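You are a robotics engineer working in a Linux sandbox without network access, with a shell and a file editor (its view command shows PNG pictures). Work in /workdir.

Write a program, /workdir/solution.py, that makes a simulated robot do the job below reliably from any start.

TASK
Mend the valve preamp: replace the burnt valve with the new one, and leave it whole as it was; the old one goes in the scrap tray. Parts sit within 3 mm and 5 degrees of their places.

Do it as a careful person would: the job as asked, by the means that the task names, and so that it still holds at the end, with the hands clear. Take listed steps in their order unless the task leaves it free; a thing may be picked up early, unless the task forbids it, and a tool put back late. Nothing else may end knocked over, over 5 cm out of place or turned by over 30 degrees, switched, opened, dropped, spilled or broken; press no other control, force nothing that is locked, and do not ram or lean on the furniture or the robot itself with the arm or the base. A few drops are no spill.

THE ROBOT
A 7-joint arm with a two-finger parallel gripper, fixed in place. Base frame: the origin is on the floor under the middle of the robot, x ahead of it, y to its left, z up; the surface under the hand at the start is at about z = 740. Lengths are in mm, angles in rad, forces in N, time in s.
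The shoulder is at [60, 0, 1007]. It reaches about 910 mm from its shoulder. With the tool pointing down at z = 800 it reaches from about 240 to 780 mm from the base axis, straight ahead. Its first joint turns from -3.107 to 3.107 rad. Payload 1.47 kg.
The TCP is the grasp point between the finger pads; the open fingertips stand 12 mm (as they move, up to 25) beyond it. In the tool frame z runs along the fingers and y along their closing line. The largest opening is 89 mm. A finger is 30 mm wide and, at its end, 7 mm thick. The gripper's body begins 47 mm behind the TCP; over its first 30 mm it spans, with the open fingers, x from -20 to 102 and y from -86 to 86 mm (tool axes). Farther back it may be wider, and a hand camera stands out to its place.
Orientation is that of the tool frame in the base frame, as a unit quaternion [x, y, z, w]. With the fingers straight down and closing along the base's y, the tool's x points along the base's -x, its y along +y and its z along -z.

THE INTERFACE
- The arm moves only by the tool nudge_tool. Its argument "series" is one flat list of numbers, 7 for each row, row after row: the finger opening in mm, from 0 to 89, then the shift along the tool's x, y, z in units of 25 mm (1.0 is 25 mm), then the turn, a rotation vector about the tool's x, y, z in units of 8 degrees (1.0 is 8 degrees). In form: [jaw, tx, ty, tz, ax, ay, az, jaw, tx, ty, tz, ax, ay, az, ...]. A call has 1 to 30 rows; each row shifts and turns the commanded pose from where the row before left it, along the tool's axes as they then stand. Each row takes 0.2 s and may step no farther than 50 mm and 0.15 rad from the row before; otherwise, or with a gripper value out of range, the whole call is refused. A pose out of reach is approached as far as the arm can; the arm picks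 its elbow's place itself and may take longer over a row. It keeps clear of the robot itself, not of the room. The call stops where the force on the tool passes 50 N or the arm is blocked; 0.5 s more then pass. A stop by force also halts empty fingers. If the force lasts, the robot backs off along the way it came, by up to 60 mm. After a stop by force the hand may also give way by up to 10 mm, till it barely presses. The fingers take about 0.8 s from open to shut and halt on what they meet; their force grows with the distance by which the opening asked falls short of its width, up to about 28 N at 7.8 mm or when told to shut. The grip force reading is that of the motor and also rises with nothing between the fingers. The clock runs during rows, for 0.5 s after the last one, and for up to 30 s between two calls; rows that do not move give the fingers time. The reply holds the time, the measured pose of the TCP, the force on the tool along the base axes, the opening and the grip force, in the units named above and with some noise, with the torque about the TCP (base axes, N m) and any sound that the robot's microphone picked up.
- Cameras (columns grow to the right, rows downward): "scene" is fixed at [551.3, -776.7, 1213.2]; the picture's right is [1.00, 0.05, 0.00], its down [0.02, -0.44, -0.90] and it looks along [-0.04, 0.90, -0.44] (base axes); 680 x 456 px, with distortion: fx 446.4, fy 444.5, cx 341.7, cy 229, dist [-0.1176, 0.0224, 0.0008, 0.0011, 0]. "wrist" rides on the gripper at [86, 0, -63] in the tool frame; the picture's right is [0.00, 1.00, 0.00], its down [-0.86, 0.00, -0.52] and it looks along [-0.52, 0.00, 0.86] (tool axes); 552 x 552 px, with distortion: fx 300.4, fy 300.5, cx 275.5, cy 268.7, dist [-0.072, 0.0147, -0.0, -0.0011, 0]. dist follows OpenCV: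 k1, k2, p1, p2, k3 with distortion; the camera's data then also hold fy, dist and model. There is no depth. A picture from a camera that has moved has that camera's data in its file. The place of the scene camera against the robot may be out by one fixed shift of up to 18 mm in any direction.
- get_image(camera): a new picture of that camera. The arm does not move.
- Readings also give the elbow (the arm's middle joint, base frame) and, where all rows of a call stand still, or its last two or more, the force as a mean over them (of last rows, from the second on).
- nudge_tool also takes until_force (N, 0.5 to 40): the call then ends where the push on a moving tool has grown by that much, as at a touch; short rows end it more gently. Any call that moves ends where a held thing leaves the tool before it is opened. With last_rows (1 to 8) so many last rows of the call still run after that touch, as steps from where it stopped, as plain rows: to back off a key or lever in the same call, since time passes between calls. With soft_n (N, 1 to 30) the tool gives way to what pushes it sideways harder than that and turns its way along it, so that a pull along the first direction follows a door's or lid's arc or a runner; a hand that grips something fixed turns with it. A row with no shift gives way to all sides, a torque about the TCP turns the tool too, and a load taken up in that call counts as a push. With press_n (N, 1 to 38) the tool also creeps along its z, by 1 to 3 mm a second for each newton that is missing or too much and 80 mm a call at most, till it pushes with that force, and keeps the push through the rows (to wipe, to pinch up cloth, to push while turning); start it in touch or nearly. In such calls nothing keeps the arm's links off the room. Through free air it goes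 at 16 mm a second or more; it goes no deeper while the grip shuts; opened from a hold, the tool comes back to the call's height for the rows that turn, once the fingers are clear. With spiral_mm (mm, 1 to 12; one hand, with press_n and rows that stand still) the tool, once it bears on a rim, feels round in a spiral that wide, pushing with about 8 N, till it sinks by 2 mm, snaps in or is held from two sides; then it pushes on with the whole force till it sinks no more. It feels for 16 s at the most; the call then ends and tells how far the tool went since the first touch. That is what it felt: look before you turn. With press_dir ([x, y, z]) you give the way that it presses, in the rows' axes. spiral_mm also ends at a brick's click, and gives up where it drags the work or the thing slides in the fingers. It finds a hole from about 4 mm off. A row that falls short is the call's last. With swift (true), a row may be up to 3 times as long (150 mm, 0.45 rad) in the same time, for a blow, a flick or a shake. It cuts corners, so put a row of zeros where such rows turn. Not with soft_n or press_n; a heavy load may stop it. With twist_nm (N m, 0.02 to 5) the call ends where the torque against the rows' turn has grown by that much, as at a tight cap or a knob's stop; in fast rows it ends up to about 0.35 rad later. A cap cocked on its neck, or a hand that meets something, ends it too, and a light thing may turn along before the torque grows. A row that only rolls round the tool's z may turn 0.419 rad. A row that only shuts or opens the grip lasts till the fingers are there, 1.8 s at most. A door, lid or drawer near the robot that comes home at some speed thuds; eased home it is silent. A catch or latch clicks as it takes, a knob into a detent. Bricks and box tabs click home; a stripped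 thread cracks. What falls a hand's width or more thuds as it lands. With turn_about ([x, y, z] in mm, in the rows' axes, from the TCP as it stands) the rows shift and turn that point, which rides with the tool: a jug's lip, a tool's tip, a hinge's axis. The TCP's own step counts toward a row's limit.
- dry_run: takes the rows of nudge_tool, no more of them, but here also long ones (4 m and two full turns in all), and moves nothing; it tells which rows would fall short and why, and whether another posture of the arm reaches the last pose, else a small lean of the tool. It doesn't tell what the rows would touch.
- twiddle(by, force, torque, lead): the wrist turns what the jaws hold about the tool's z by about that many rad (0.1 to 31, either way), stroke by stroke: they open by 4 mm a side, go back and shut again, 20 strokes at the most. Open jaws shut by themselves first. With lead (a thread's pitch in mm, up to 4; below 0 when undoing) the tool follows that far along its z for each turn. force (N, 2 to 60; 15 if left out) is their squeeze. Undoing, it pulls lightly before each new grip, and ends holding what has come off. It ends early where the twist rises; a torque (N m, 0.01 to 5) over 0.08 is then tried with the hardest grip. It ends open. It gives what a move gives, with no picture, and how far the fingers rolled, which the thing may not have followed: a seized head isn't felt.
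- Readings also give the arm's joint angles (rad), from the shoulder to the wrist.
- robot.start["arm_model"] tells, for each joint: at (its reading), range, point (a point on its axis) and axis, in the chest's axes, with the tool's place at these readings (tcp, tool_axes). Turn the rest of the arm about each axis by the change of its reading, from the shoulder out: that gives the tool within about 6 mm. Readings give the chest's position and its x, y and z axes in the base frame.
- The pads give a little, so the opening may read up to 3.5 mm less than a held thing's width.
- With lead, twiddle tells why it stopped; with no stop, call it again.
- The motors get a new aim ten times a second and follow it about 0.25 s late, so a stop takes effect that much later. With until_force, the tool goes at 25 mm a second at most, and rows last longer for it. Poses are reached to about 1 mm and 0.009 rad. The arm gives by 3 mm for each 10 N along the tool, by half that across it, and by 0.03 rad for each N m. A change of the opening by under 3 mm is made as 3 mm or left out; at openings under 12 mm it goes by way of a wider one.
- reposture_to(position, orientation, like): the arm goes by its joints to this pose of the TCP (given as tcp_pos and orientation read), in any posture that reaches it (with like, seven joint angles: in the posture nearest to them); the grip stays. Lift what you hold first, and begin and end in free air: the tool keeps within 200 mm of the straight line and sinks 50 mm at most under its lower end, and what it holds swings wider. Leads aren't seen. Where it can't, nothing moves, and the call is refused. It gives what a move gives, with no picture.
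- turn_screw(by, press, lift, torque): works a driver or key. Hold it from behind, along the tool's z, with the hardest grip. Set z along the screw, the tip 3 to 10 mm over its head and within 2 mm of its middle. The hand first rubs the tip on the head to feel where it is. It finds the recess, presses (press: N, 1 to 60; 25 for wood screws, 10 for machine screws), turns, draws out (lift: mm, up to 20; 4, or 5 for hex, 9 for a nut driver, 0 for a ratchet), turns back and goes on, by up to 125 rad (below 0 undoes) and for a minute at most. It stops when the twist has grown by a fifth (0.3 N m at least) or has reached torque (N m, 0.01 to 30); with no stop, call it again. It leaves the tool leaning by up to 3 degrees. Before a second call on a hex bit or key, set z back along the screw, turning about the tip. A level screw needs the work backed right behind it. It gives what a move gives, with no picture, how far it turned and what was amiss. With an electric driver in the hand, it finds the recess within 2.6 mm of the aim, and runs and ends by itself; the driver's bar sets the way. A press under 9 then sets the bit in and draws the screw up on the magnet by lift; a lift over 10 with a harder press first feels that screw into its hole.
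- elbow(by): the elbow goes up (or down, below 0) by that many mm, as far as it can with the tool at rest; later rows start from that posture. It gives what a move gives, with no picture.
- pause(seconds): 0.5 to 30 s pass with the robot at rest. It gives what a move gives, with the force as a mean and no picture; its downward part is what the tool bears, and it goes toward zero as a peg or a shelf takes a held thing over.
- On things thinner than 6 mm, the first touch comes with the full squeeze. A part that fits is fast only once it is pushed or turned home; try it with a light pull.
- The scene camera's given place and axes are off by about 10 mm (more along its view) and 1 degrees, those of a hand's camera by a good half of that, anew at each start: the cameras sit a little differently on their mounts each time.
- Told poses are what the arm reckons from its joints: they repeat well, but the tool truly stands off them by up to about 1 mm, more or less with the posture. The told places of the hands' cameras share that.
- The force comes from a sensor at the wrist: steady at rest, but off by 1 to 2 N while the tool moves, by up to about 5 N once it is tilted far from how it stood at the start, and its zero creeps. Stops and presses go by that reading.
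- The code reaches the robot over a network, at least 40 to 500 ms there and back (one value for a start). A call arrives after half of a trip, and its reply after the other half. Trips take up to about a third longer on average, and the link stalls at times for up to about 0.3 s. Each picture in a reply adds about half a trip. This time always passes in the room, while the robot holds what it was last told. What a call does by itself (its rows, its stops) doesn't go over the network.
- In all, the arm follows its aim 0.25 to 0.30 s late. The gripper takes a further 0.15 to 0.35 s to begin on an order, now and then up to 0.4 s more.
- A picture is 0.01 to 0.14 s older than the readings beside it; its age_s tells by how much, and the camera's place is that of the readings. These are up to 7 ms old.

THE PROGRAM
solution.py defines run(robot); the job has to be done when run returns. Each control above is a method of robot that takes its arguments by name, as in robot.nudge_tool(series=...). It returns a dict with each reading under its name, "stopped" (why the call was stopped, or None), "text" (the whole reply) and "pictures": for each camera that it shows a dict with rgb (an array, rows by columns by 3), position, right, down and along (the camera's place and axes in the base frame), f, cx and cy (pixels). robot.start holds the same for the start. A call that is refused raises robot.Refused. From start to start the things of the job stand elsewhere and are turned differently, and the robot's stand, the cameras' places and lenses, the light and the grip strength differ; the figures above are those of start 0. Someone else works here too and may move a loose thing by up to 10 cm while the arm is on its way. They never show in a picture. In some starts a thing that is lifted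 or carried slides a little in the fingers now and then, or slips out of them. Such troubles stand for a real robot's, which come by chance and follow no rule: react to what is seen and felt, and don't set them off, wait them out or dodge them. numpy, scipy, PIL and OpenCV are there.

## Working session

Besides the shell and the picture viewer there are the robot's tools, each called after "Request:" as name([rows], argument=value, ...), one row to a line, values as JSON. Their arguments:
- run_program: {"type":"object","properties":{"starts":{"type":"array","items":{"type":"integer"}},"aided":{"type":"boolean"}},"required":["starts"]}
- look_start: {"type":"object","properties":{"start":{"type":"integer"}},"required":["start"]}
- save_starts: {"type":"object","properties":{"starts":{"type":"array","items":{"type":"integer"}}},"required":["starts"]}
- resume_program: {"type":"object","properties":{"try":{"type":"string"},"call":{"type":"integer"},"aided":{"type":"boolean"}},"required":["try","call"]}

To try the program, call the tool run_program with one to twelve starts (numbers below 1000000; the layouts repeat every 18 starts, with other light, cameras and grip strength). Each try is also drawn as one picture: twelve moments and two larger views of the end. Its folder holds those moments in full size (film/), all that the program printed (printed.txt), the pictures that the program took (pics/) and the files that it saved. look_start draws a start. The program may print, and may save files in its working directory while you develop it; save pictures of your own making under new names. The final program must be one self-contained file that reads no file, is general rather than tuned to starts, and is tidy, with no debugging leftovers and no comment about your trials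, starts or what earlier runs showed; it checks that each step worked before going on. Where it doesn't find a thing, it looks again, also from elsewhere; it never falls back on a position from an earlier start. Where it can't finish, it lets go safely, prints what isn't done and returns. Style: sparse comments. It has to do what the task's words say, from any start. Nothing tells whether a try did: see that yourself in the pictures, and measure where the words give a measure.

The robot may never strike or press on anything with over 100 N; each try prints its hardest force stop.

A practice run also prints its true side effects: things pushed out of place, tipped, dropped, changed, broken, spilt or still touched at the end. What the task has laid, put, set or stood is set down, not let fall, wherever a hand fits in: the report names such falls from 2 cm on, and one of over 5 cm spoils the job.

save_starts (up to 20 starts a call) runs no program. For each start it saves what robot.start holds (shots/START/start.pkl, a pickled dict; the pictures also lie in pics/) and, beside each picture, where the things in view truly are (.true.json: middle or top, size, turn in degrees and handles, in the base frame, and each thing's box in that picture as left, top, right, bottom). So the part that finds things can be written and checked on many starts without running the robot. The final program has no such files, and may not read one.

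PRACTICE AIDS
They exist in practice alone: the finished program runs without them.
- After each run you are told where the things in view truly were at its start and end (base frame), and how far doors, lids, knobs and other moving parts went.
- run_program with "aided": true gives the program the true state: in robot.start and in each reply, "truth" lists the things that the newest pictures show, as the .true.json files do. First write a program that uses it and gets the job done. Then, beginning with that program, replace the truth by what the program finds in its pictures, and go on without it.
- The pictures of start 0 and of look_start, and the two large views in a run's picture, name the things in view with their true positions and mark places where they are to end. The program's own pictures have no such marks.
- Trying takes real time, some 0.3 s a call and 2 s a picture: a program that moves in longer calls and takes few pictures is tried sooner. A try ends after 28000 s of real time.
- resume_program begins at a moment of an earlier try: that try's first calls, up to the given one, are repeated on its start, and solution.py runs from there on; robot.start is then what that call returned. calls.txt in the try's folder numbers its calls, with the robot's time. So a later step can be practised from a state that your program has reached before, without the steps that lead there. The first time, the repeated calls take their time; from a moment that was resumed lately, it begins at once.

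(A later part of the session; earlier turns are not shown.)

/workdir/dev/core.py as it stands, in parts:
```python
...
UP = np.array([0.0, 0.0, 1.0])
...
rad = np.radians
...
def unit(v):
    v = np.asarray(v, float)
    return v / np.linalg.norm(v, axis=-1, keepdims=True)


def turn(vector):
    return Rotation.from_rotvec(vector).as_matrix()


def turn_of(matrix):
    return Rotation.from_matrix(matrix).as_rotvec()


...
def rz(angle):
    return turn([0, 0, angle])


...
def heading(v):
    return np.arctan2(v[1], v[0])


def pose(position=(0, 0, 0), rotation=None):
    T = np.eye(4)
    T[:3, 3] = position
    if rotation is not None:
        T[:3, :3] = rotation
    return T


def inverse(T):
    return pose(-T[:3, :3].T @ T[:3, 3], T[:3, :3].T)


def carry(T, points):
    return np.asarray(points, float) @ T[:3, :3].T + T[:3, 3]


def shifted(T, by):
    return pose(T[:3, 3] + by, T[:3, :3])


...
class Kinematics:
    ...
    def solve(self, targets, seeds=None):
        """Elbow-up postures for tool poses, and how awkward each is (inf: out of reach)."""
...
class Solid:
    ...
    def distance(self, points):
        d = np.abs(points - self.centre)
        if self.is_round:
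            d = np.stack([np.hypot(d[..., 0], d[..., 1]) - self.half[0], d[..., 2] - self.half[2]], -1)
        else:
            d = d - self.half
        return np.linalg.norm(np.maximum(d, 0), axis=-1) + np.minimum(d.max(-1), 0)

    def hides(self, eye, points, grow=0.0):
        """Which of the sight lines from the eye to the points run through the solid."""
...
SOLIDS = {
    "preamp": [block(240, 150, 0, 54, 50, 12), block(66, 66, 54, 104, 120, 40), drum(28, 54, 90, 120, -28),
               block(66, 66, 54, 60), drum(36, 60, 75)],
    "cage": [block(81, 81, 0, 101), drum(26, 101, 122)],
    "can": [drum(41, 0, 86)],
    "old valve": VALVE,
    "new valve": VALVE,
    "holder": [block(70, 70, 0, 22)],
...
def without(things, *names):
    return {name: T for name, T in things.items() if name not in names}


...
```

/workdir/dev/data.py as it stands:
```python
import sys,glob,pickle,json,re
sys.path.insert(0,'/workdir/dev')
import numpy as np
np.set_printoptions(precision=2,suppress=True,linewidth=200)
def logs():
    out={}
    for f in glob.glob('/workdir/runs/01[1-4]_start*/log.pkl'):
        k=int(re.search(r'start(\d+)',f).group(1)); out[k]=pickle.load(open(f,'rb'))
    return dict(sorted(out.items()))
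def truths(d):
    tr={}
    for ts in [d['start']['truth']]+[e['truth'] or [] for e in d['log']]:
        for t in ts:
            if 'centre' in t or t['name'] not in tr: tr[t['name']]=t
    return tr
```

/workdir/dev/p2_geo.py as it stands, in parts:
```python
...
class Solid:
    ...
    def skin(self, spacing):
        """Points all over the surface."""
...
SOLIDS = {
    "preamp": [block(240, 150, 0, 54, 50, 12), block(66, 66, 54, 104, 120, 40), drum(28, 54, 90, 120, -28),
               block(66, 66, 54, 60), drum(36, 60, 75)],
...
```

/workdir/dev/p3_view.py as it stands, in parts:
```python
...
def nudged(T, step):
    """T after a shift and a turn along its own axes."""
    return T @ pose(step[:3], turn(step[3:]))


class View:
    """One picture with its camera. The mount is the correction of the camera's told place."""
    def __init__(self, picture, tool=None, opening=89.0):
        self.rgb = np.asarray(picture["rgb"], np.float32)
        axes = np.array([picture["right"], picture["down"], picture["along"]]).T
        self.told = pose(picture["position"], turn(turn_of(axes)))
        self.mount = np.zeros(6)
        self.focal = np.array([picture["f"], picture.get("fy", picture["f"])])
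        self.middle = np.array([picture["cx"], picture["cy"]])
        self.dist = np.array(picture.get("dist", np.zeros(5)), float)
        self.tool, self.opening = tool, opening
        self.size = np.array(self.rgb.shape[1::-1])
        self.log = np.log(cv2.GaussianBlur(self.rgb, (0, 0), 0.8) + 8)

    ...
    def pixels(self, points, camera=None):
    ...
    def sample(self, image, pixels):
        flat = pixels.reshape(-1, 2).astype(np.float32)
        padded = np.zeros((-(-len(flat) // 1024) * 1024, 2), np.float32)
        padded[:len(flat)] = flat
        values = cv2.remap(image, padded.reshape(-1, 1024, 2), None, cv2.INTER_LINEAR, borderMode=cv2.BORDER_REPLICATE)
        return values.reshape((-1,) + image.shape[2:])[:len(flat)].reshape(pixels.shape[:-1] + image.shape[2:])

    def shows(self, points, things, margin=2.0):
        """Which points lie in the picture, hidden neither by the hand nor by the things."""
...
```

```bash
cd /workdir; cat > dev/p4_fit.py <<'E'
# ---------------------------------------------------------------- fitting outlines

# How the colour changes across an edge, from outside to inside.
ANY = np.zeros(3)
LIGHT = np.array([1.0, 1.0, 1.0]) / 3
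DARK = -LIGHT
RED = np.array([1.0, -2.0, 1.0]) * 0.6
YELLOW = np.array([0.4, 0.6, -1.0]) * 0.7


def edge(points, along, inward, cue, weight):
    """Rows of point, tangent, way to the inside, cue and weight."""
    n = len(points)
    return np.hstack([points] + [np.broadcast_to(v, (n, 3)) for v in (along, inward, cue)] + [np.full((n, 1), weight)])


def rim(width, depth, z, cue, x=0.0, y=0.0, weight=1.0, n=12, foot=False):
    """The edge of a level rectangle: of a top face, or the foot of its walls."""
    sides = []
    for k in range(4):
        out, along = rz(k * np.pi / 2)[:, :2].T
        half, length = (width / 2, depth) if k % 2 == 0 else (depth / 2, width)
        points = [x, y, z] + half * out + np.outer(np.linspace(-0.42, 0.42, n) * length, along)
        sides.append(edge(points, along, UP if foot else -out, cue, weight))
    return np.vstack(sides)


def ring(diameter, z, cue, x=0.0, y=0.0, weight=1.0, n=32, foot=False):
    a = np.linspace(0, 2 * np.pi, n, endpoint=False)
    out = np.c_[np.cos(a), np.sin(a), 0 * a]
    return edge([x, y, z] + out * diameter / 2, np.cross(UP, out), UP if foot else -out, cue, weight)


def flanks(eye, diameter, z0, z1, cue, weight=1.0, n=8):
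    """Where the sight lines graze a cylinder."""
    off = np.arccos(min(1, diameter / 2 / (np.hypot(*eye[:2]) + 1e-6)))
    sides = [rz(heading(eye) + side * off)[:, 0] for side in (-1, 1)]
    return np.vstack([edge(out * diameter / 2 + np.outer(np.linspace(z0, z1, n), UP), UP, -out, cue, weight)
                      for out in sides])


def dome(eye, diameter, z, cue, weight=1.0):
    sight = eye - z * UP
    sine = diameter / 2 / np.linalg.norm(sight)
    sight = unit(sight)
    first = unit(np.cross(sight, [0.3, 0.5, 0.1]))
    out = turn(np.outer(np.linspace(0, 2 * np.pi, 36, endpoint=False), sight)) @ first
    normal = out * np.sqrt(1 - sine ** 2) + sight * sine
    rows = edge(z * UP + normal * diameter / 2, np.cross(sight, out), -out, cue, weight)
    return rows[normal[:, 2] > 0.05]


def valve_outline(eye):
    return np.vstack([ring(32, 0, DARK, foot=True, n=40), flanks(eye, 32, 2, 16, DARK, n=6),
                      flanks(eye, 29, 22, 50, ANY, 0.5), dome(eye, 29, 51, ANY)])


OUTLINES = {
    "preamp": lambda eye: np.vstack([rim(240, 150, 54, ANY, 50, 12, n=20), ring(28, 90, LIGHT, 120, -28)]),
    "plate": lambda eye: rim(66, 66, 60, LIGHT),
    "socket": lambda eye: np.vstack([ring(36, 75, ANY), ring(22, 75, DARK)]),
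    "cage": lambda eye: np.vstack([rim(81, 81, 101, DARK), ring(26, 122, YELLOW)]),
    "can": lambda eye: np.vstack([ring(41, 86, LIGHT), ring(14, 86, DARK, n=16)]),
    "old valve": valve_outline,
    "new valve": valve_outline,
    "holder": lambda eye: np.vstack([rim(70, 70, 22, LIGHT), rim(22, 22, 22, DARK, n=4)]),
    "tray": lambda eye: rim(140, 100, 25, YELLOW),
}


def trace(view, rows, T, reach):
    """Look across each edge point for the edge. Returns the place found, the way across and the trust."""
    points = carry(T, rows[:, :3])
    uv = view.pixels(points)
    along = unit(view.pixels(points + 0.2 * rows[:, 3:6] @ T[:3, :3].T) - uv + 1e-9)
    inward = view.pixels(points + 0.2 * rows[:, 6:9] @ T[:3, :3].T) - uv
    across = along[:, ::-1] * [1, -1]
    across *= np.where((across * inward).sum(1) < 0, -1, 1)[:, None]
    t = np.arange(-reach - 1, reach + 1.1, 0.5)
    probes = uv[:, None, None] + t[:, None, None] * across[:, None, None] + np.array([-1.5, 0, 1.5])[:, None] * along[:, None, None]
    profile = view.sample(view.smooth, probes).mean(2)
    level = ndimage.uniform_filter1d(profile, 13, axis=1, mode="nearest")[:, 1:-1]
    slope = profile[:, 2:] - profile[:, :-2]
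    cue = rows[:, None, 9:12]

    def strength(change):
        return np.where(cue.any(2), (change * cue).sum(2), np.linalg.norm(change, axis=2) / 1.7)

    s = strength(slope / (level + 12))
    peaks = (s[:, 1:-1] >= s[:, :-2]) & (s[:, 1:-1] > s[:, 2:]) & (s[:, 1:-1] > 0.012)
    trust = np.where(peaks, s[:, 1:-1] / (np.abs(s[:, 1:-1]) + 0.06), 0)
    k = (trust * np.exp(-(t[2:-2] / reach) ** 2)).argmax(1)
    i = np.arange(len(k))
    sharp = strength(slope / (level[i, k + 1][:, None] + 12))
    k2 = np.clip(k + np.argmax([sharp[i, k + d] for d in range(3)], 0), 1, sharp.shape[1] - 2)
    a, b, c = (sharp[i, k2 + d] for d in (-1, 0, 1))
    offset = t[1:-1][k2] + 0.5 * np.clip((a - c) / np.minimum(2 * (a - 2 * b + c), -1e-6), -1, 1)
    return uv + offset[:, None] * across, across, trust[i, k]


def visible_outline(view, name, T, things):
    rows = OUTLINES[name](carry(inverse(T), view.eye))
    points = carry(T, rows[:, :3])
    seen = view.shows(points, without(things, name, OWNER.get(name, name)))
    eye = carry(inverse(T), view.eye)
    for solid in SOLIDS[OWNER.get(name, name)]:
        above = rows[:, 2] > solid.centre[2] + solid.half[2] - 0.01
        inside = solid.distance(rows[:, :3]) < 0.3
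        seen &= ~solid.hides(eye, rows[:, :3], np.where(inside, -0.05, 0)[:, None] * 0 - 0.35) | (above & inside & (eye[2] > rows[:, 2]))
    return rows[seen]


OWNER = {"plate": "preamp", "socket": "preamp"}


def fit(parts, views, things, frame, slack, reaches=(10, 7, 5, 3, 2.5, 2), mount_slack=0.0):
    """Move the parts as one body, within the slack along the frame's axes, till their outlines match the views.

    Returns the motion and the share of the outline that was found. With mount_slack the views' mount is fitted too.
    """
    slack = np.r_[slack, np.broadcast_to(mount_slack, 6)]
    free = np.flatnonzero(slack)
    x = np.zeros(12)
    mounts = [view.mount for view in views]

    def motion(x):
        return nudged(frame, x[:6]) @ inverse(frame)

    share = 0.0
    for reach in reaches:
        moved = {name: motion(x) @ T for name, T in parts.items()}
        around = {**things, **{name: T for name, T in moved.items() if name in SOLIDS}}
        found = []
        for view, mount in zip(views, mounts):
            view.mount = mount + x[6:]
            for name, T in moved.items():
                rows = visible_outline(view, name, T, around)
                if len(rows):
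                    found.append((view, mount, carry(parts[name], rows[:, :3]), *trace(view, rows, T, reach), rows[:, 12]))
        if sum(len(f[2]) for f in found) < 10:
            return np.eye(4), 0.0

        def misses(x):
            M = motion(x)
            return np.concatenate([((view.pixels(carry(M, points), nudged(view.told, mount + x[6:])) - uv) * across).sum(1)
                                   for view, mount, points, uv, across, _, _ in found])

        trust, weight = (np.concatenate([f[k] for f in found]) for k in (5, 6))
        r = misses(x)
        J = np.array([misses(x + 1e-3 * slack * (np.arange(12) == k)) - r for k in free]).T / 1e-3
        step = np.zeros(len(free))
        for scale in reach * np.array([1, 0.6, 0.4, 0.3, 0.3]):
            w = trust * weight / (1 + ((r + J @ step) / scale) ** 2) ** 2 / (0.5 + scale) ** 2
            step = -np.linalg.solve(J.T @ (J * w[:, None]) + np.eye(len(free)), J.T @ (w * r) + x[free] / slack[free])
        x[free] += step * slack[free]
        share = np.average(np.minimum(trust / 0.45, 1) * (np.abs(r + J @ step) < 1.3), weights=weight)
    for view, mount in zip(views, mounts):
        view.mount = mount + x[6:]
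    return motion(x), share


FLAT = [10, 10, 0, 0, 0, 0.15]
E
sed -i 's/        self.log = np.log(cv2.GaussianBlur(self.rgb, (0, 0), 0.8) + 8)/        self.smooth = cv2.GaussianBlur(self.rgb, (0, 0), 0.7)/' dev/p3_view.py
cat >> dev/data.py <<'E'
import cv2
def core():
    g={}
    src=''.join(open(f'/workdir/dev/{n}.py').read()+'\n' for n in ['p0_head','p1_kin','p2_geo','p3_view','p4_fit','p4b_find'] if glob.glob(f'/workdir/dev/{n}.py'))
    open('/workdir/dev/_core.py','w').write(src)
    import _core
    return _core
C=core()
def views(d): return [C.View(e['pic'],e['tool'],e['width']) for e in d['log']]
def overlay(v,parts,things,centre=None,half=120,sc=3):
    im=cv2.resize(v.rgb[...,::-1].astype(np.uint8),None,fx=sc,fy=sc,interpolation=cv2.INTER_CUBIC)
    around={**things,**{n:T for n,T in parts.items() if n in C.SOLIDS}}
    for n,T in parts.items():
        rows=C.visible_outline(v,n,T,around)
        for u in v.pixels(C.carry(T,rows[:,:3])):
            cv2.circle(im,tuple(np.round(((u+0.5)*sc-0.5)*16).astype(int)),20,(0,255,0),-1,cv2.LINE_AA,4)
    if centre is not None:
        c=np.clip(v.pixels(np.array(centre,float)),half,v.size-half).astype(int)
        im=im[(c[1]-half)*sc:(c[1]+half)*sc,(c[0]-half)*sc:(c[0]+half)*sc]
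    return im
def sheet(ims,cols,out='/workdir/m.png'):
    h=max(i.shape[0] for i in ims); w=max(i.shape[1] for i in ims)
    ims=[cv2.copyMakeBorder(i,0,h-i.shape[0],0,w-i.shape[1],0) for i in ims]
    while len(ims)%cols: ims.append(np.zeros_like(ims[0]))
    cv2.imwrite(out,np.vstack([np.hstack(ims[i:i+cols]) for i in range(0,len(ims),cols)]))
def upright(t): return C.pose([*t['centre'][:2],740],C.rz(C.rad(t['yaw'])))
E
cat > dev/t1.py <<'E'
from data import *
import time
for k,d in logs().items():
    tr=truths(d); V=views(d); P=upright(tr['guard cage'])
    parts={'preamp':P,'cage':C.shifted(P,54*C.UP)}
    t0=time.time()
    M,s=C.fit({'cage':parts['cage']},V[:5],{'preamp':P},P,C.FLAT,(24,16,10,6,4),[5,5,5,.015,.015,.015])
    parts={n:M@T for n,T in parts.items()}
    M,s=C.fit(parts,V[:5],{},P,C.FLAT,(8,5,3,2,2),[5,5,5,.015,.015,.015])
    parts={n:M@T for n,T in parts.items()}
    print(k,round(s,2),parts['preamp'][:3,3]-P[:3,3],np.degrees(C.turn_of(P[:3,:3].T@parts['preamp'][:3,:3]))[2].round(2),V[0].mount[:3],np.degrees(V[0].mount[3:]),round(time.time()-t0,2))
    if k==0: sheet([overlay(v,parts,{},C.carry(P,[50,12,80]),200,2) for v in V[1:5]],2)
E
cd dev; python3 t1.py
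```

```text
Traceback (most recent call last):
  File "/workdir/dev/t1.py", line 7, in <module>
    M,s=C.fit({'cage':parts['cage']},V[:5],{'preamp':P},P,C.FLAT,(24,16,10,6,4),[5,5,5,.015,.015,.015])
        ~~~~~^^^^^^^^^^^^^^^^^^^^^^^^^^^^^^^^^^^^^^^^^^^^^^^^^^^^^^^^^^^^^^^^^^^^^^^^^^^^^^^^^^^^^^^^^^
  File "/workdir/dev/_core.py", line 444, in fit
    rows = visible_outline(view, name, T, around)
  File "/workdir/dev/_core.py", line 416, in visible_outline
    seen &= ~solid.hides(eye, rows[:, :3], np.where(inside, -0.05, 0)[:, None] * 0 - 0.35) | (above & inside & (eye[2] > rows[:, 2]))
             ~~~~~~~~~~~^^^^^^^^^^^^^^^^^^^^^^^^^^^^^^^^^^^^^^^^^^^^^^^^^^^^^^^^^^^^^^^^^^
  File "/workdir/dev/_core.py", line 160, in hides
    root = np.sqrt(np.maximum(od ** 2 - dd * (o[:2] @ o[:2] - half[0] ** 2), 0))
                                        ~~~^~~~~~~~~~~~~~~~~~~~~~~~~~~~~~~~
ValueError: operands could not be broadcast together with shapes (80,) (3,) 
```

View /workdir/m.png

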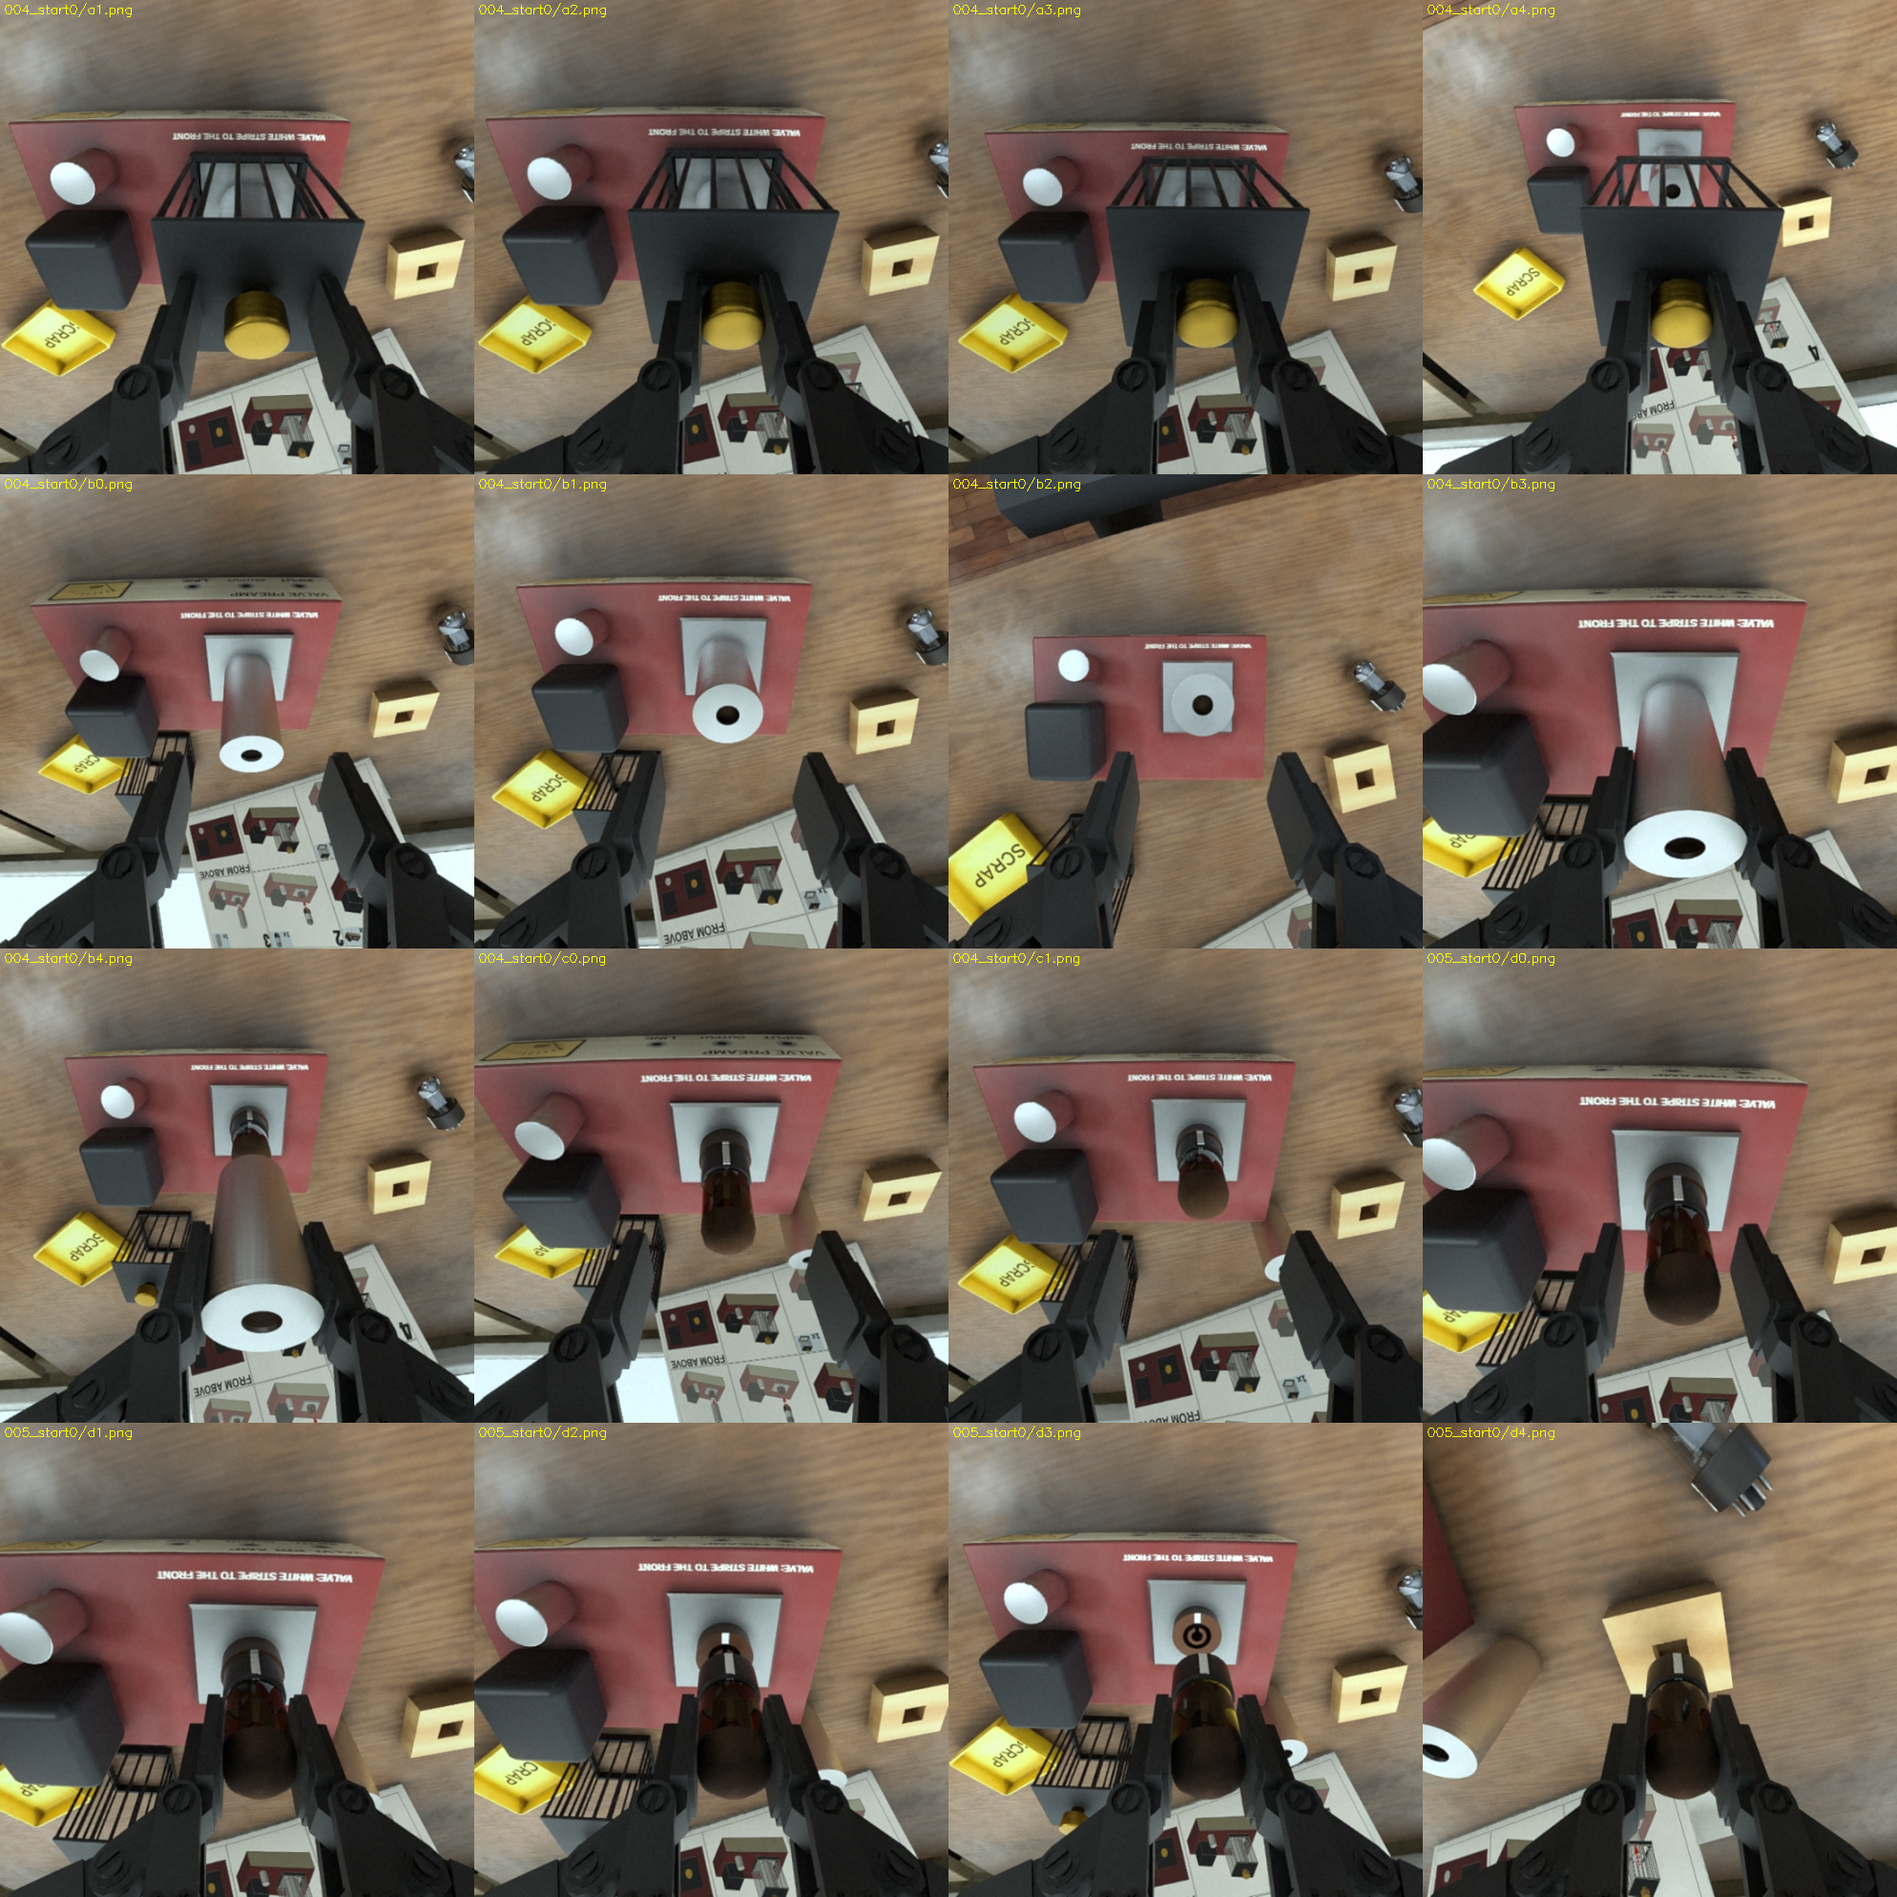

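```bash
cd /workdir/dev; python3 - <<'E'
s=open('p4_fit.py').read()
a=s.index("        above = rows[:, 2]"); b=s.index("    return rows[seen]")
s=s[:a]+"        seen &= ~solid.hides(eye, rows[:, :3], -0.35)\n"+s[b:]
open('p4_fit.py','w').write(s)
E
rm -f ../m.png; python3 t1.py
```

```text
0 0.71 [0.27 1.2  0.  ] -0.12 [-8.47  1.31  0.13] [ 0.29 -0.18 -0.43] 0.23
1 0.72 [-0.25  0.87  0.  ] 0.16 [ 2.7  -2.21 -5.54] [-0.69 -0.43  0.1 ] 0.22
2 0.69 [-1.17 -0.02  0.  ] 0.11 [-0.04 -2.44  3.97] [0.09 0.02 0.55] 0.27
3 0.73 [ 0.82 -0.6   0.  ] -0.2 [-1.54  3.85 -7.76] [ 0.46 -0.2  -0.21] 0.27
4 0.75 [-0.66  0.87  0.  ] -0.08 [ -0.47  14.44 -21.12] [0.2  0.07 0.14] 0.24
5 0.74 [-1.85 -0.39  0.  ] -0.17 [-1.15 -1.69  3.06] [ 0.47  0.35 -0.01] 0.26
6 0.71 [ 0.79 -1.89  0.  ] -0.25 [ 0.79 -5.35 -0.7 ] [ 0.11 -0.18  0.32] 0.27
7 0.67 [0.81 0.08 0.  ] -0.09 [-0.34  2.78  0.84] [ 0.2   0.55 -0.48] 0.22
8 0.67 [ 0.18 -0.63  0.  ] 0.48 [  7.03  -0.03 -11.72] [ 0.61  0.19 -0.17] 0.33
9 0.69 [0.65 0.58 0.  ] 0.3 [ -3.89  -0.71 -10.83] [-0.12 -0.37 -0.43] 0.2
11 0.7 [0.33 0.39 0.  ] 0.17 [-3.37  3.42 -2.41] [ 0.67 -0.14 -0.6 ] 0.25
13 0.72 [1.   0.67 0.  ] 0.58 [ 6.75  0.56 -3.23] [0.2  0.17 0.13] 0.23
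14 0.7 [-0.01 -0.25  0.  ] -0.33 [-2.83  0.16 -7.  ] [-0.12 -0.42  0.28] 0.22
15 0.74 [0.09 1.02 0.  ] -0.44 [-1.29 10.58 -0.57] [-0.1   0.26 -0.11] 0.28
16 0.77 [-0.09 -0.21  0.  ] 0.07 [ 5.81  1.77 -1.99] [-0.09 -0.05 -0.61] 0.29
17 0.67 [-1.62 -0.6   0.  ] -0.36 [ 6.71  2.9  -3.86] [ 0.62 -0.   -0.18] 0.23
```

View /workdir/m.png

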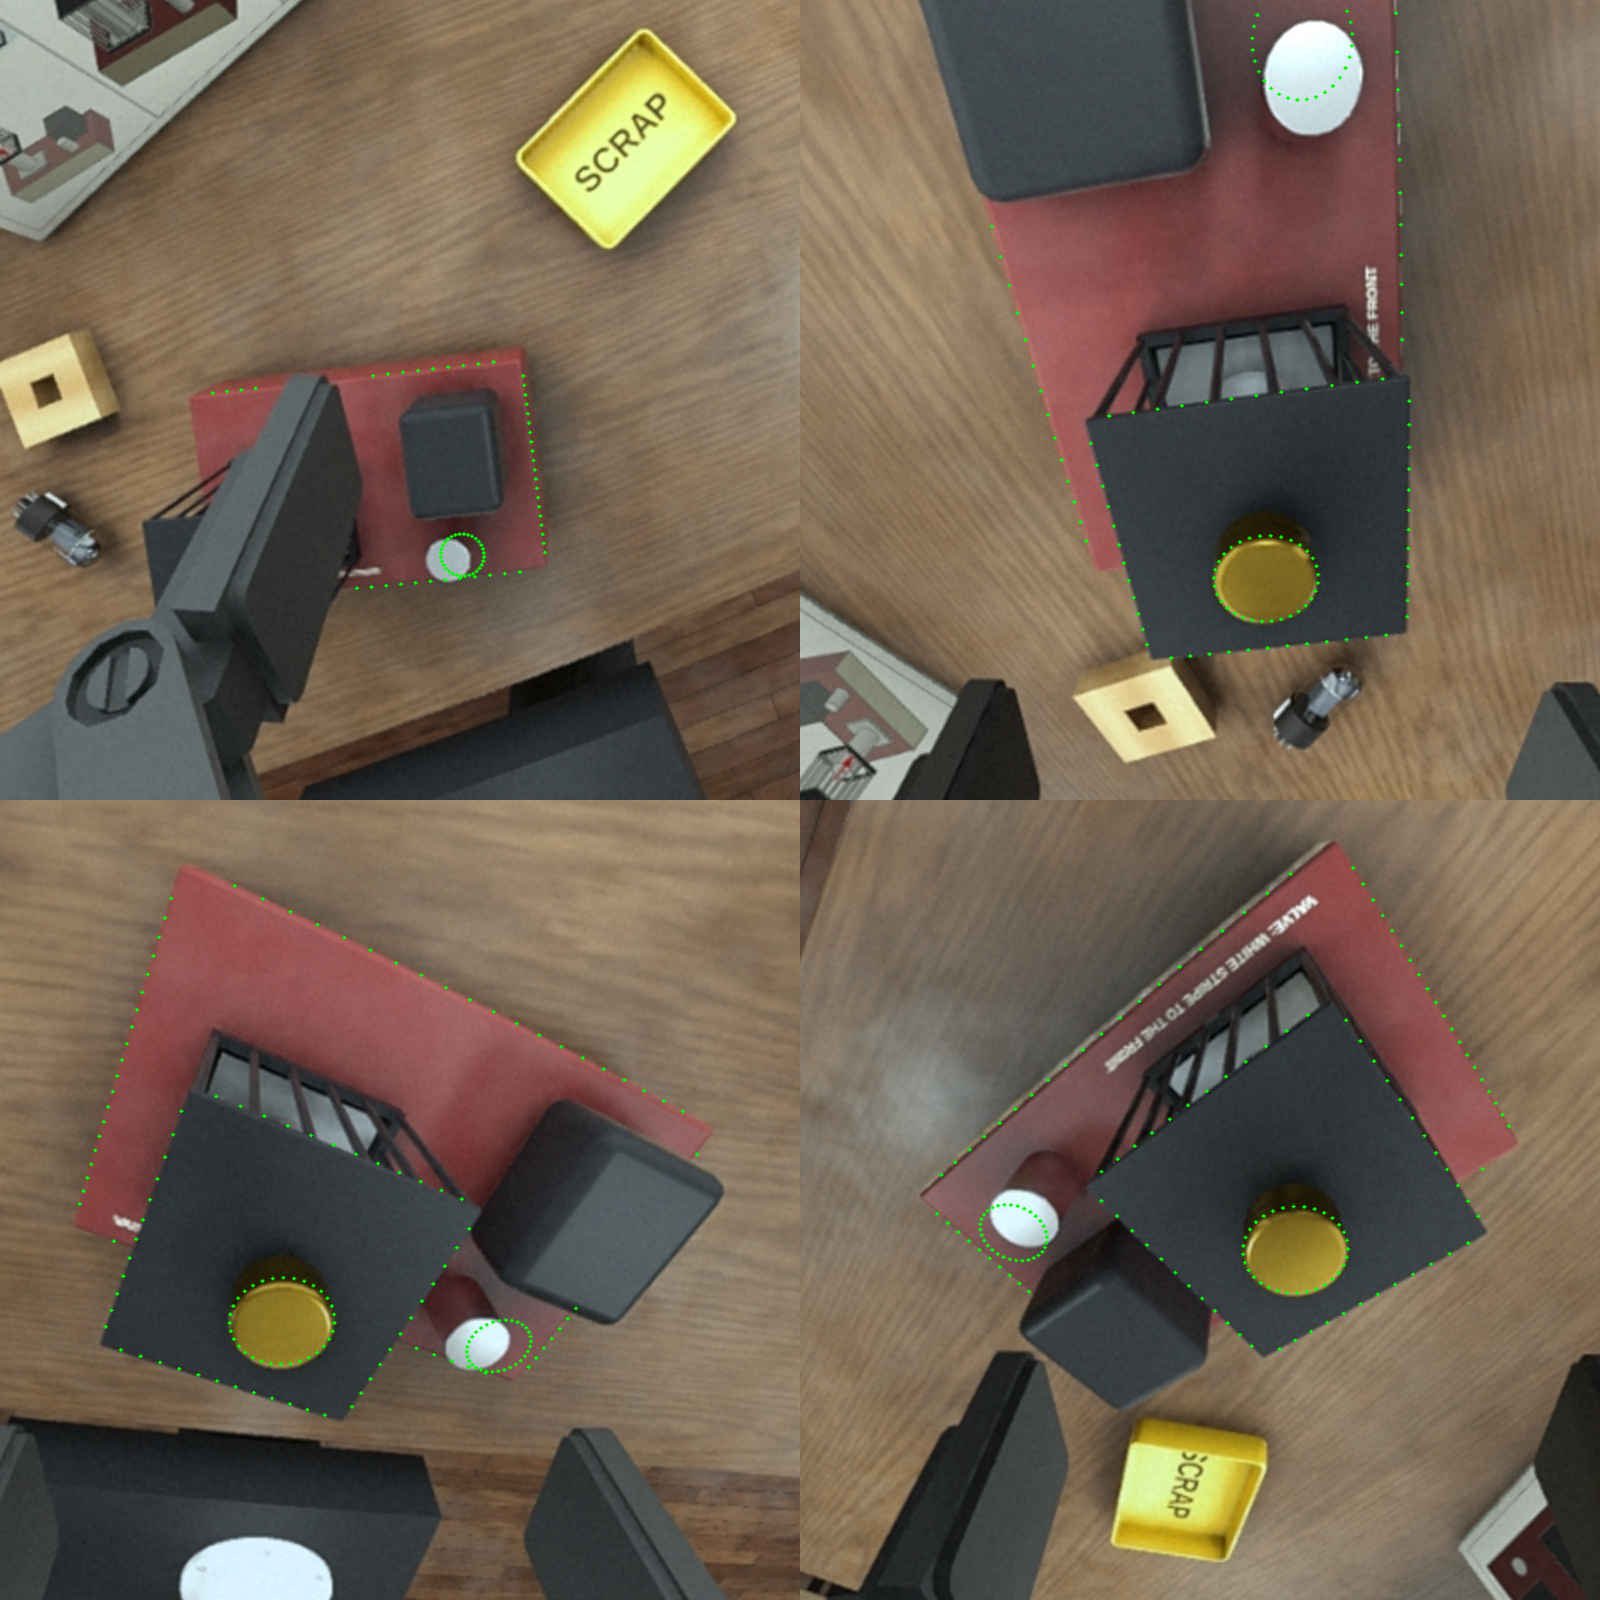

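```bash
cd /workdir/dev; cat > t2.py <<'E'
from data import *
def fit_dims(make,p0,obs,owner,reaches=(14,10,6,4,3,2,2),prior=5.):
    """obs: list of (view,T,things)"""
    p=np.array(p0,float)
    for reach in reaches:
        found=[]
        for v,T,things in obs:
            eye=C.carry(C.inverse(T),v.eye); rows=make(p,eye)
            seen=v.shows(C.carry(T,rows[:,:3]),things)
            for s in owner(p): seen&=~s.hides(eye,rows[:,:3],-0.35)
            if seen.sum(): found.append((v,T,eye,seen,*C.trace(v,rows[seen],T,reach)))
        def res(p): return np.concatenate([((v.pixels(C.carry(T,make(p,eye)[seen][:,:3]))-uv)*ac).sum(1) for v,T,eye,seen,uv,ac,tr in found])
        tr=np.concatenate([f[-1] for f in found]); r=res(p); J=np.array([res(p+0.01*e)-r for e in np.eye(len(p))]).T/0.01
        st=np.zeros(len(p))
        for sc in reach*np.array([1,.6,.4,.3,.3]):
            w=tr/(1+((r+J@st)/sc)**2)**2
            st=-np.linalg.solve(J.T@(J*w[:,None])+np.eye(len(p))/prior**2,J.T@(w*r))
        p+=st
    r=r+J@st
    return p,np.mean(np.abs(r)<1),np.median(np.abs(r)),len(r)
def calibrated():
    out={}
    for k,d in logs().items():
        tr=truths(d); V=views(d); P=upright(tr['guard cage'])
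        parts={'preamp':P,'cage':C.shifted(P,54*C.UP)}
        M,s=C.fit({'cage':parts['cage']},V[:5],{'preamp':P},P,C.FLAT,(24,16,10,6,4),[5,5,8,.015,.015,.015])
        parts={n:M@T for n,T in parts.items()}
        M,s=C.fit(parts,V[:5],{},P,C.FLAT,(8,5,3,2,2),[5,5,8,.015,.015,.015])
        parts={n:M@T for n,T in parts.items()}
        for v in V: v.mount=V[0].mount
        out[k]=(V,parts,tr,s,P)
    return out
if __name__=='__main__':
    D=calibrated()
    for k,(V,parts,tr,s,P) in D.items(): print(k,round(s,2),parts['preamp'][:3,3]-P[:3,3],V[0].mount[:3],np.degrees(V[0].mount[3:]))
    ob=lambda n,o,idx=range(5):[(V[i],parts[n],{o:parts[o]}) for V,parts,*_ in D.values() for i in idx]
    print('cap',fit_dims(lambda p,e:C.ring(p[0],p[1],C.LIGHT,p[2],p[3]),[28,90,110,-30],ob('preamp','cage'),lambda p:C.SOLIDS['preamp'][1:2]))
    print('chassis',fit_dims(lambda p,e:C.rim(p[0],p[1],p[2],C.ANY,p[3],p[4],n=20),[240,150,54,50,12],ob('preamp','cage'),lambda p:C.SOLIDS['preamp'][1:3],(4,3,2,2)))
    print('roof',fit_dims(lambda p,e:C.rim(p[0],p[1],p[2],C.DARK,p[3],p[4]),[81,81,101,0,0],ob('cage','preamp'),lambda p:C.SOLIDS['cage'][1:],(4,3,2,2)))
    print('knob',fit_dims(lambda p,e:C.ring(p[0],p[1],C.YELLOW,p[2],p[3]),[26,122,0,0],ob('cage','preamp'),lambda p:[],(4,3,2,2)))
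    print('trafo',fit_dims(lambda p,e:C.rim(p[0],p[1],p[2],C.DARK,p[3],p[4]),[64,76,102,122,35],ob('preamp','cage',range(2)),lambda p:[]))
    oh=[(V[i],upright(tr['valve holder']),parts) for V,parts,tr,*_ in D.values() for i in (0,1,7) if i<len(V)]
    print('holder',fit_dims(lambda p,e:C.rim(p[0],p[1],p[2],C.LIGHT,p[3],p[4]),[70,70,22,0,0],oh,lambda p:[],(4,3,2,2)))
    print('hole',fit_dims(lambda p,e:C.rim(p[0],p[1],22,C.DARK,p[2],p[3],n=5),[22,22,0,0],oh,lambda p:[],(4,3,2,2)))
    ot=[(V[i],upright(tr['scrap tray']),parts) for V,parts,tr,*_ in D.values() for i in (0,1,8) if i<len(V) and 'centre' in tr['scrap tray']]
    print('tray',fit_dims(lambda p,e:C.rim(p[0],p[1],p[2],C.YELLOW,p[3],p[4]),[140,100,25,0,0],ot,lambda p:[],(4,3,2,2)))
E
python3 t2.py
```

```text
0 0.7 [0.26 1.2  0.  ] [-8.47  1.32  0.14] [ 0.29 -0.17 -0.44]
1 0.72 [-0.25  0.88  0.  ] [ 2.67 -2.22 -5.56] [-0.7  -0.42  0.1 ]
2 0.69 [-1.18 -0.01  0.  ] [-0.04 -2.43  3.96] [0.09 0.02 0.55]
3 0.73 [ 0.85 -0.6   0.  ] [-1.59  3.78 -7.75] [ 0.44 -0.18 -0.25]
4 0.75 [-0.66  0.87  0.  ] [ -0.47  14.44 -21.13] [0.2  0.07 0.15]
5 0.74 [-1.86 -0.39  0.  ] [-1.14 -1.69  3.06] [ 0.47  0.35 -0.01]
6 0.71 [ 0.79 -1.9   0.  ] [ 0.78 -5.37 -0.73] [ 0.1  -0.18  0.33]
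7 0.66 [0.82 0.08 0.  ] [-0.33  2.79  0.85] [ 0.2   0.55 -0.49]
8 0.66 [ 0.18 -0.63  0.  ] [  7.03  -0.02 -11.72] [ 0.61  0.18 -0.17]
9 0.69 [0.64 0.58 0.  ] [ -3.92  -0.7  -10.84] [-0.11 -0.36 -0.43]
11 0.7 [0.32 0.4  0.  ] [-3.36  3.43 -2.41] [ 0.67 -0.14 -0.61]
13 0.72 [1.   0.67 0.  ] [ 6.75  0.56 -3.24] [0.2  0.17 0.13]
14 0.7 [-0.02 -0.24  0.  ] [-2.82  0.14 -6.99] [-0.12 -0.42  0.27]
15 0.74 [0.1  1.03 0.  ] [-1.3  10.59 -0.56] [-0.09  0.26 -0.11]
16 0.77 [-0.1  -0.21  0.  ] [ 5.83  1.78 -1.96] [-0.08 -0.06 -0.62]
17 0.67 [-1.62 -0.61  0.  ] [ 6.71  2.89 -3.85] [ 0.62 -0.   -0.18]
cap (array([ 27.64,  90.97, 110.24, -30.21]), np.float64(0.9800543970988214), np.float64(0.2585005049377273), 2206)
chassis (array([239.63, 149.93,  54.14,  49.86,  12.11]), np.float64(0.9213391399020141), np.float64(0.31879818103607316), 3674)
roof (array([ 81.07,  80.92, 101.18,   0.03,  -0.1 ]), np.float64(0.6861718509393286), np.float64(0.41407845373222635), 3247)
knob (array([ 26.18, 121.82,   0.04,  -0.02]), np.float64(0.8034547152194211), np.float64(0.45866087055378385), 2142)
trafo (array([ 67.57,  69.01,  92.83, 124.16,  36.88]), np.float64(0.5013192612137203), np.float64(0.9989663493792568), 1137)
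holder (array([69.85, 69.78, 25.1 ,  0.53, -0.42]), np.float64(0.7385371179039302), np.float64(0.6001155186920494), 1832)
hole (array([21.51, 21.32,  0.37, -0.06]), np.float64(0.6623376623376623), np.float64(0.7236181719892862), 770)
tray (array([139.74, 100.86,  23.47,  -1.75,  -1.44]), np.float64(0.5855704697986577), np.float64(0.7934018280110617), 1788)
```

```bash
cd /workdir/dev; sed -i 's/ring(28, 90, LIGHT, 120, -28)/ring(27.7, 91, LIGHT, 110.2, -30.2)/' p4_fit.py; sed -i 's/block(66, 66, 54, 104, 120, 40), drum(28, 54, 90, 120, -28)/block(62, 72, 54, 104, 122, 36), drum(28, 54, 91, 110.2, -30.2)/' p2_geo.py; cat > t3.py <<'E'
from t2 import *
D=calibrated()
for k,(V,parts,tr,s,P) in D.items():
    H=upright(tr['valve holder'])
    M,sh=C.fit({'holder':H},[V[7]],parts,H,[10,10,10,0,0,.1])
    M2,sh2=C.fit({'holder':H},[V[7]],parts,H,C.FLAT)
    print(k,round(s,2),parts['preamp'][:3,3]-P[:3,3],'holder',(M@H-H)[:3,3],round(sh,2),(M2@H-H)[:3,3],round(sh2,2))
ims=[]
for k in (0,3,8,16):
    V,parts,tr,s,P=D[k]; t=tr['preamp leaflet']; L=upright(t)@C.pose([0,-96.5,0])
    for v in (V[0],V[1],C.View(logs()[k]['start']['pictures']['scene'])):
        im=v.rgb[...,::-1].astype(np.uint8).copy()
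        for pts in ([[-210,0,0],[210,0,0],[210,134,265],[-210,134,265]],[[-210,0,0],[210,0,0],[210,193,0],[-210,193,0]]):
            pts=np.array(pts,float); pts=np.vstack([np.linspace(pts[i],pts[(i+1)%4],20) for i in range(4)])
            for u in v.pixels(C.carry(L,pts)): cv2.circle(im,tuple(u.astype(int)),1,(0,255,0),-1)
        for s in C.SOLIDS['preamp'][1:2]:
            for u in v.pixels(C.carry(parts['preamp'],s.skin(80))): cv2.circle(im,tuple(u.astype(int)),1,(255,255,0),-1)
        ims.append(im)
sheet(ims[:6],3)
E
rm ../m.png; python3 t3.py
```

```text
0 0.89 [0.22 1.2  0.  ] holder [ 1.03 -0.79  1.86] 1.0 [ 1.19 -0.79  0.  ] 1.0
1 0.87 [-0.3   1.01  0.  ] holder [-0.28 -0.46  1.83] 1.0 [-0.08 -0.44  0.  ] 1.0
2 0.87 [-1.25 -0.01  0.  ] holder [-0.77 -0.6   2.95] 1.0 [-0.72 -1.    0.  ] 0.91
3 0.87 [ 0.9  -0.63  0.  ] holder [-0.37 -1.07  2.74] 1.0 [-0.32 -1.16  0.  ] 1.0
4 0.91 [-0.62  0.83  0.  ] holder [-0.39 -0.3   2.17] 1.0 [-0.36 -0.2   0.  ] 1.0
5 0.9 [-1.86 -0.37  0.  ] holder [-0.79 -1.16  2.14] 1.0 [-1.02 -1.08  0.  ] 1.0
6 0.86 [ 0.76 -1.93  0.  ] holder [ 0.52 -2.73  2.24] 1.0 [ 0.39 -2.86  0.  ] 1.0
7 0.86 [0.81 0.08 0.  ] holder [1.77 0.27 3.09] 0.98 [2.19 0.3  0.  ] 0.88
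8 0.85 [ 0.2  -0.65  0.  ] holder [ 0.05 -0.93  2.15] 1.0 [-0.02 -0.89  0.  ] 1.0
9 0.89 [0.66 0.53 0.  ] holder [-0.39 -0.92  1.03] 1.0 [-0.39 -0.93  0.  ] 1.0
11 0.9 [0.37 0.32 0.  ] holder [-0.02 -0.64  2.22] 1.0 [-0.02 -0.46  0.  ] 1.0
13 0.88 [1.01 0.67 0.  ] holder [ 1.41 -0.24  2.67] 1.0 [ 1.27 -0.35  0.  ] 1.0
14 0.88 [-0.08 -0.24  0.  ] holder [ 0.27 -0.81  2.81] 1.0 [ 0.46 -0.65  0.  ] 1.0
15 0.85 [0.12 1.03 0.  ] holder [ 0.33 -0.32  1.99] 1.0 [ 0.35 -0.12  0.  ] 1.0
16 0.9 [-0.19 -0.33  0.  ] holder [-0.27 -1.61  1.81] 1.0 [-0.29 -1.66  0.  ] 1.0
17 0.86 [-1.56 -0.56  0.  ] holder [-0.95 -1.73  2.81] 0.97 [-1.07 -1.76  0.  ] 0.98
```

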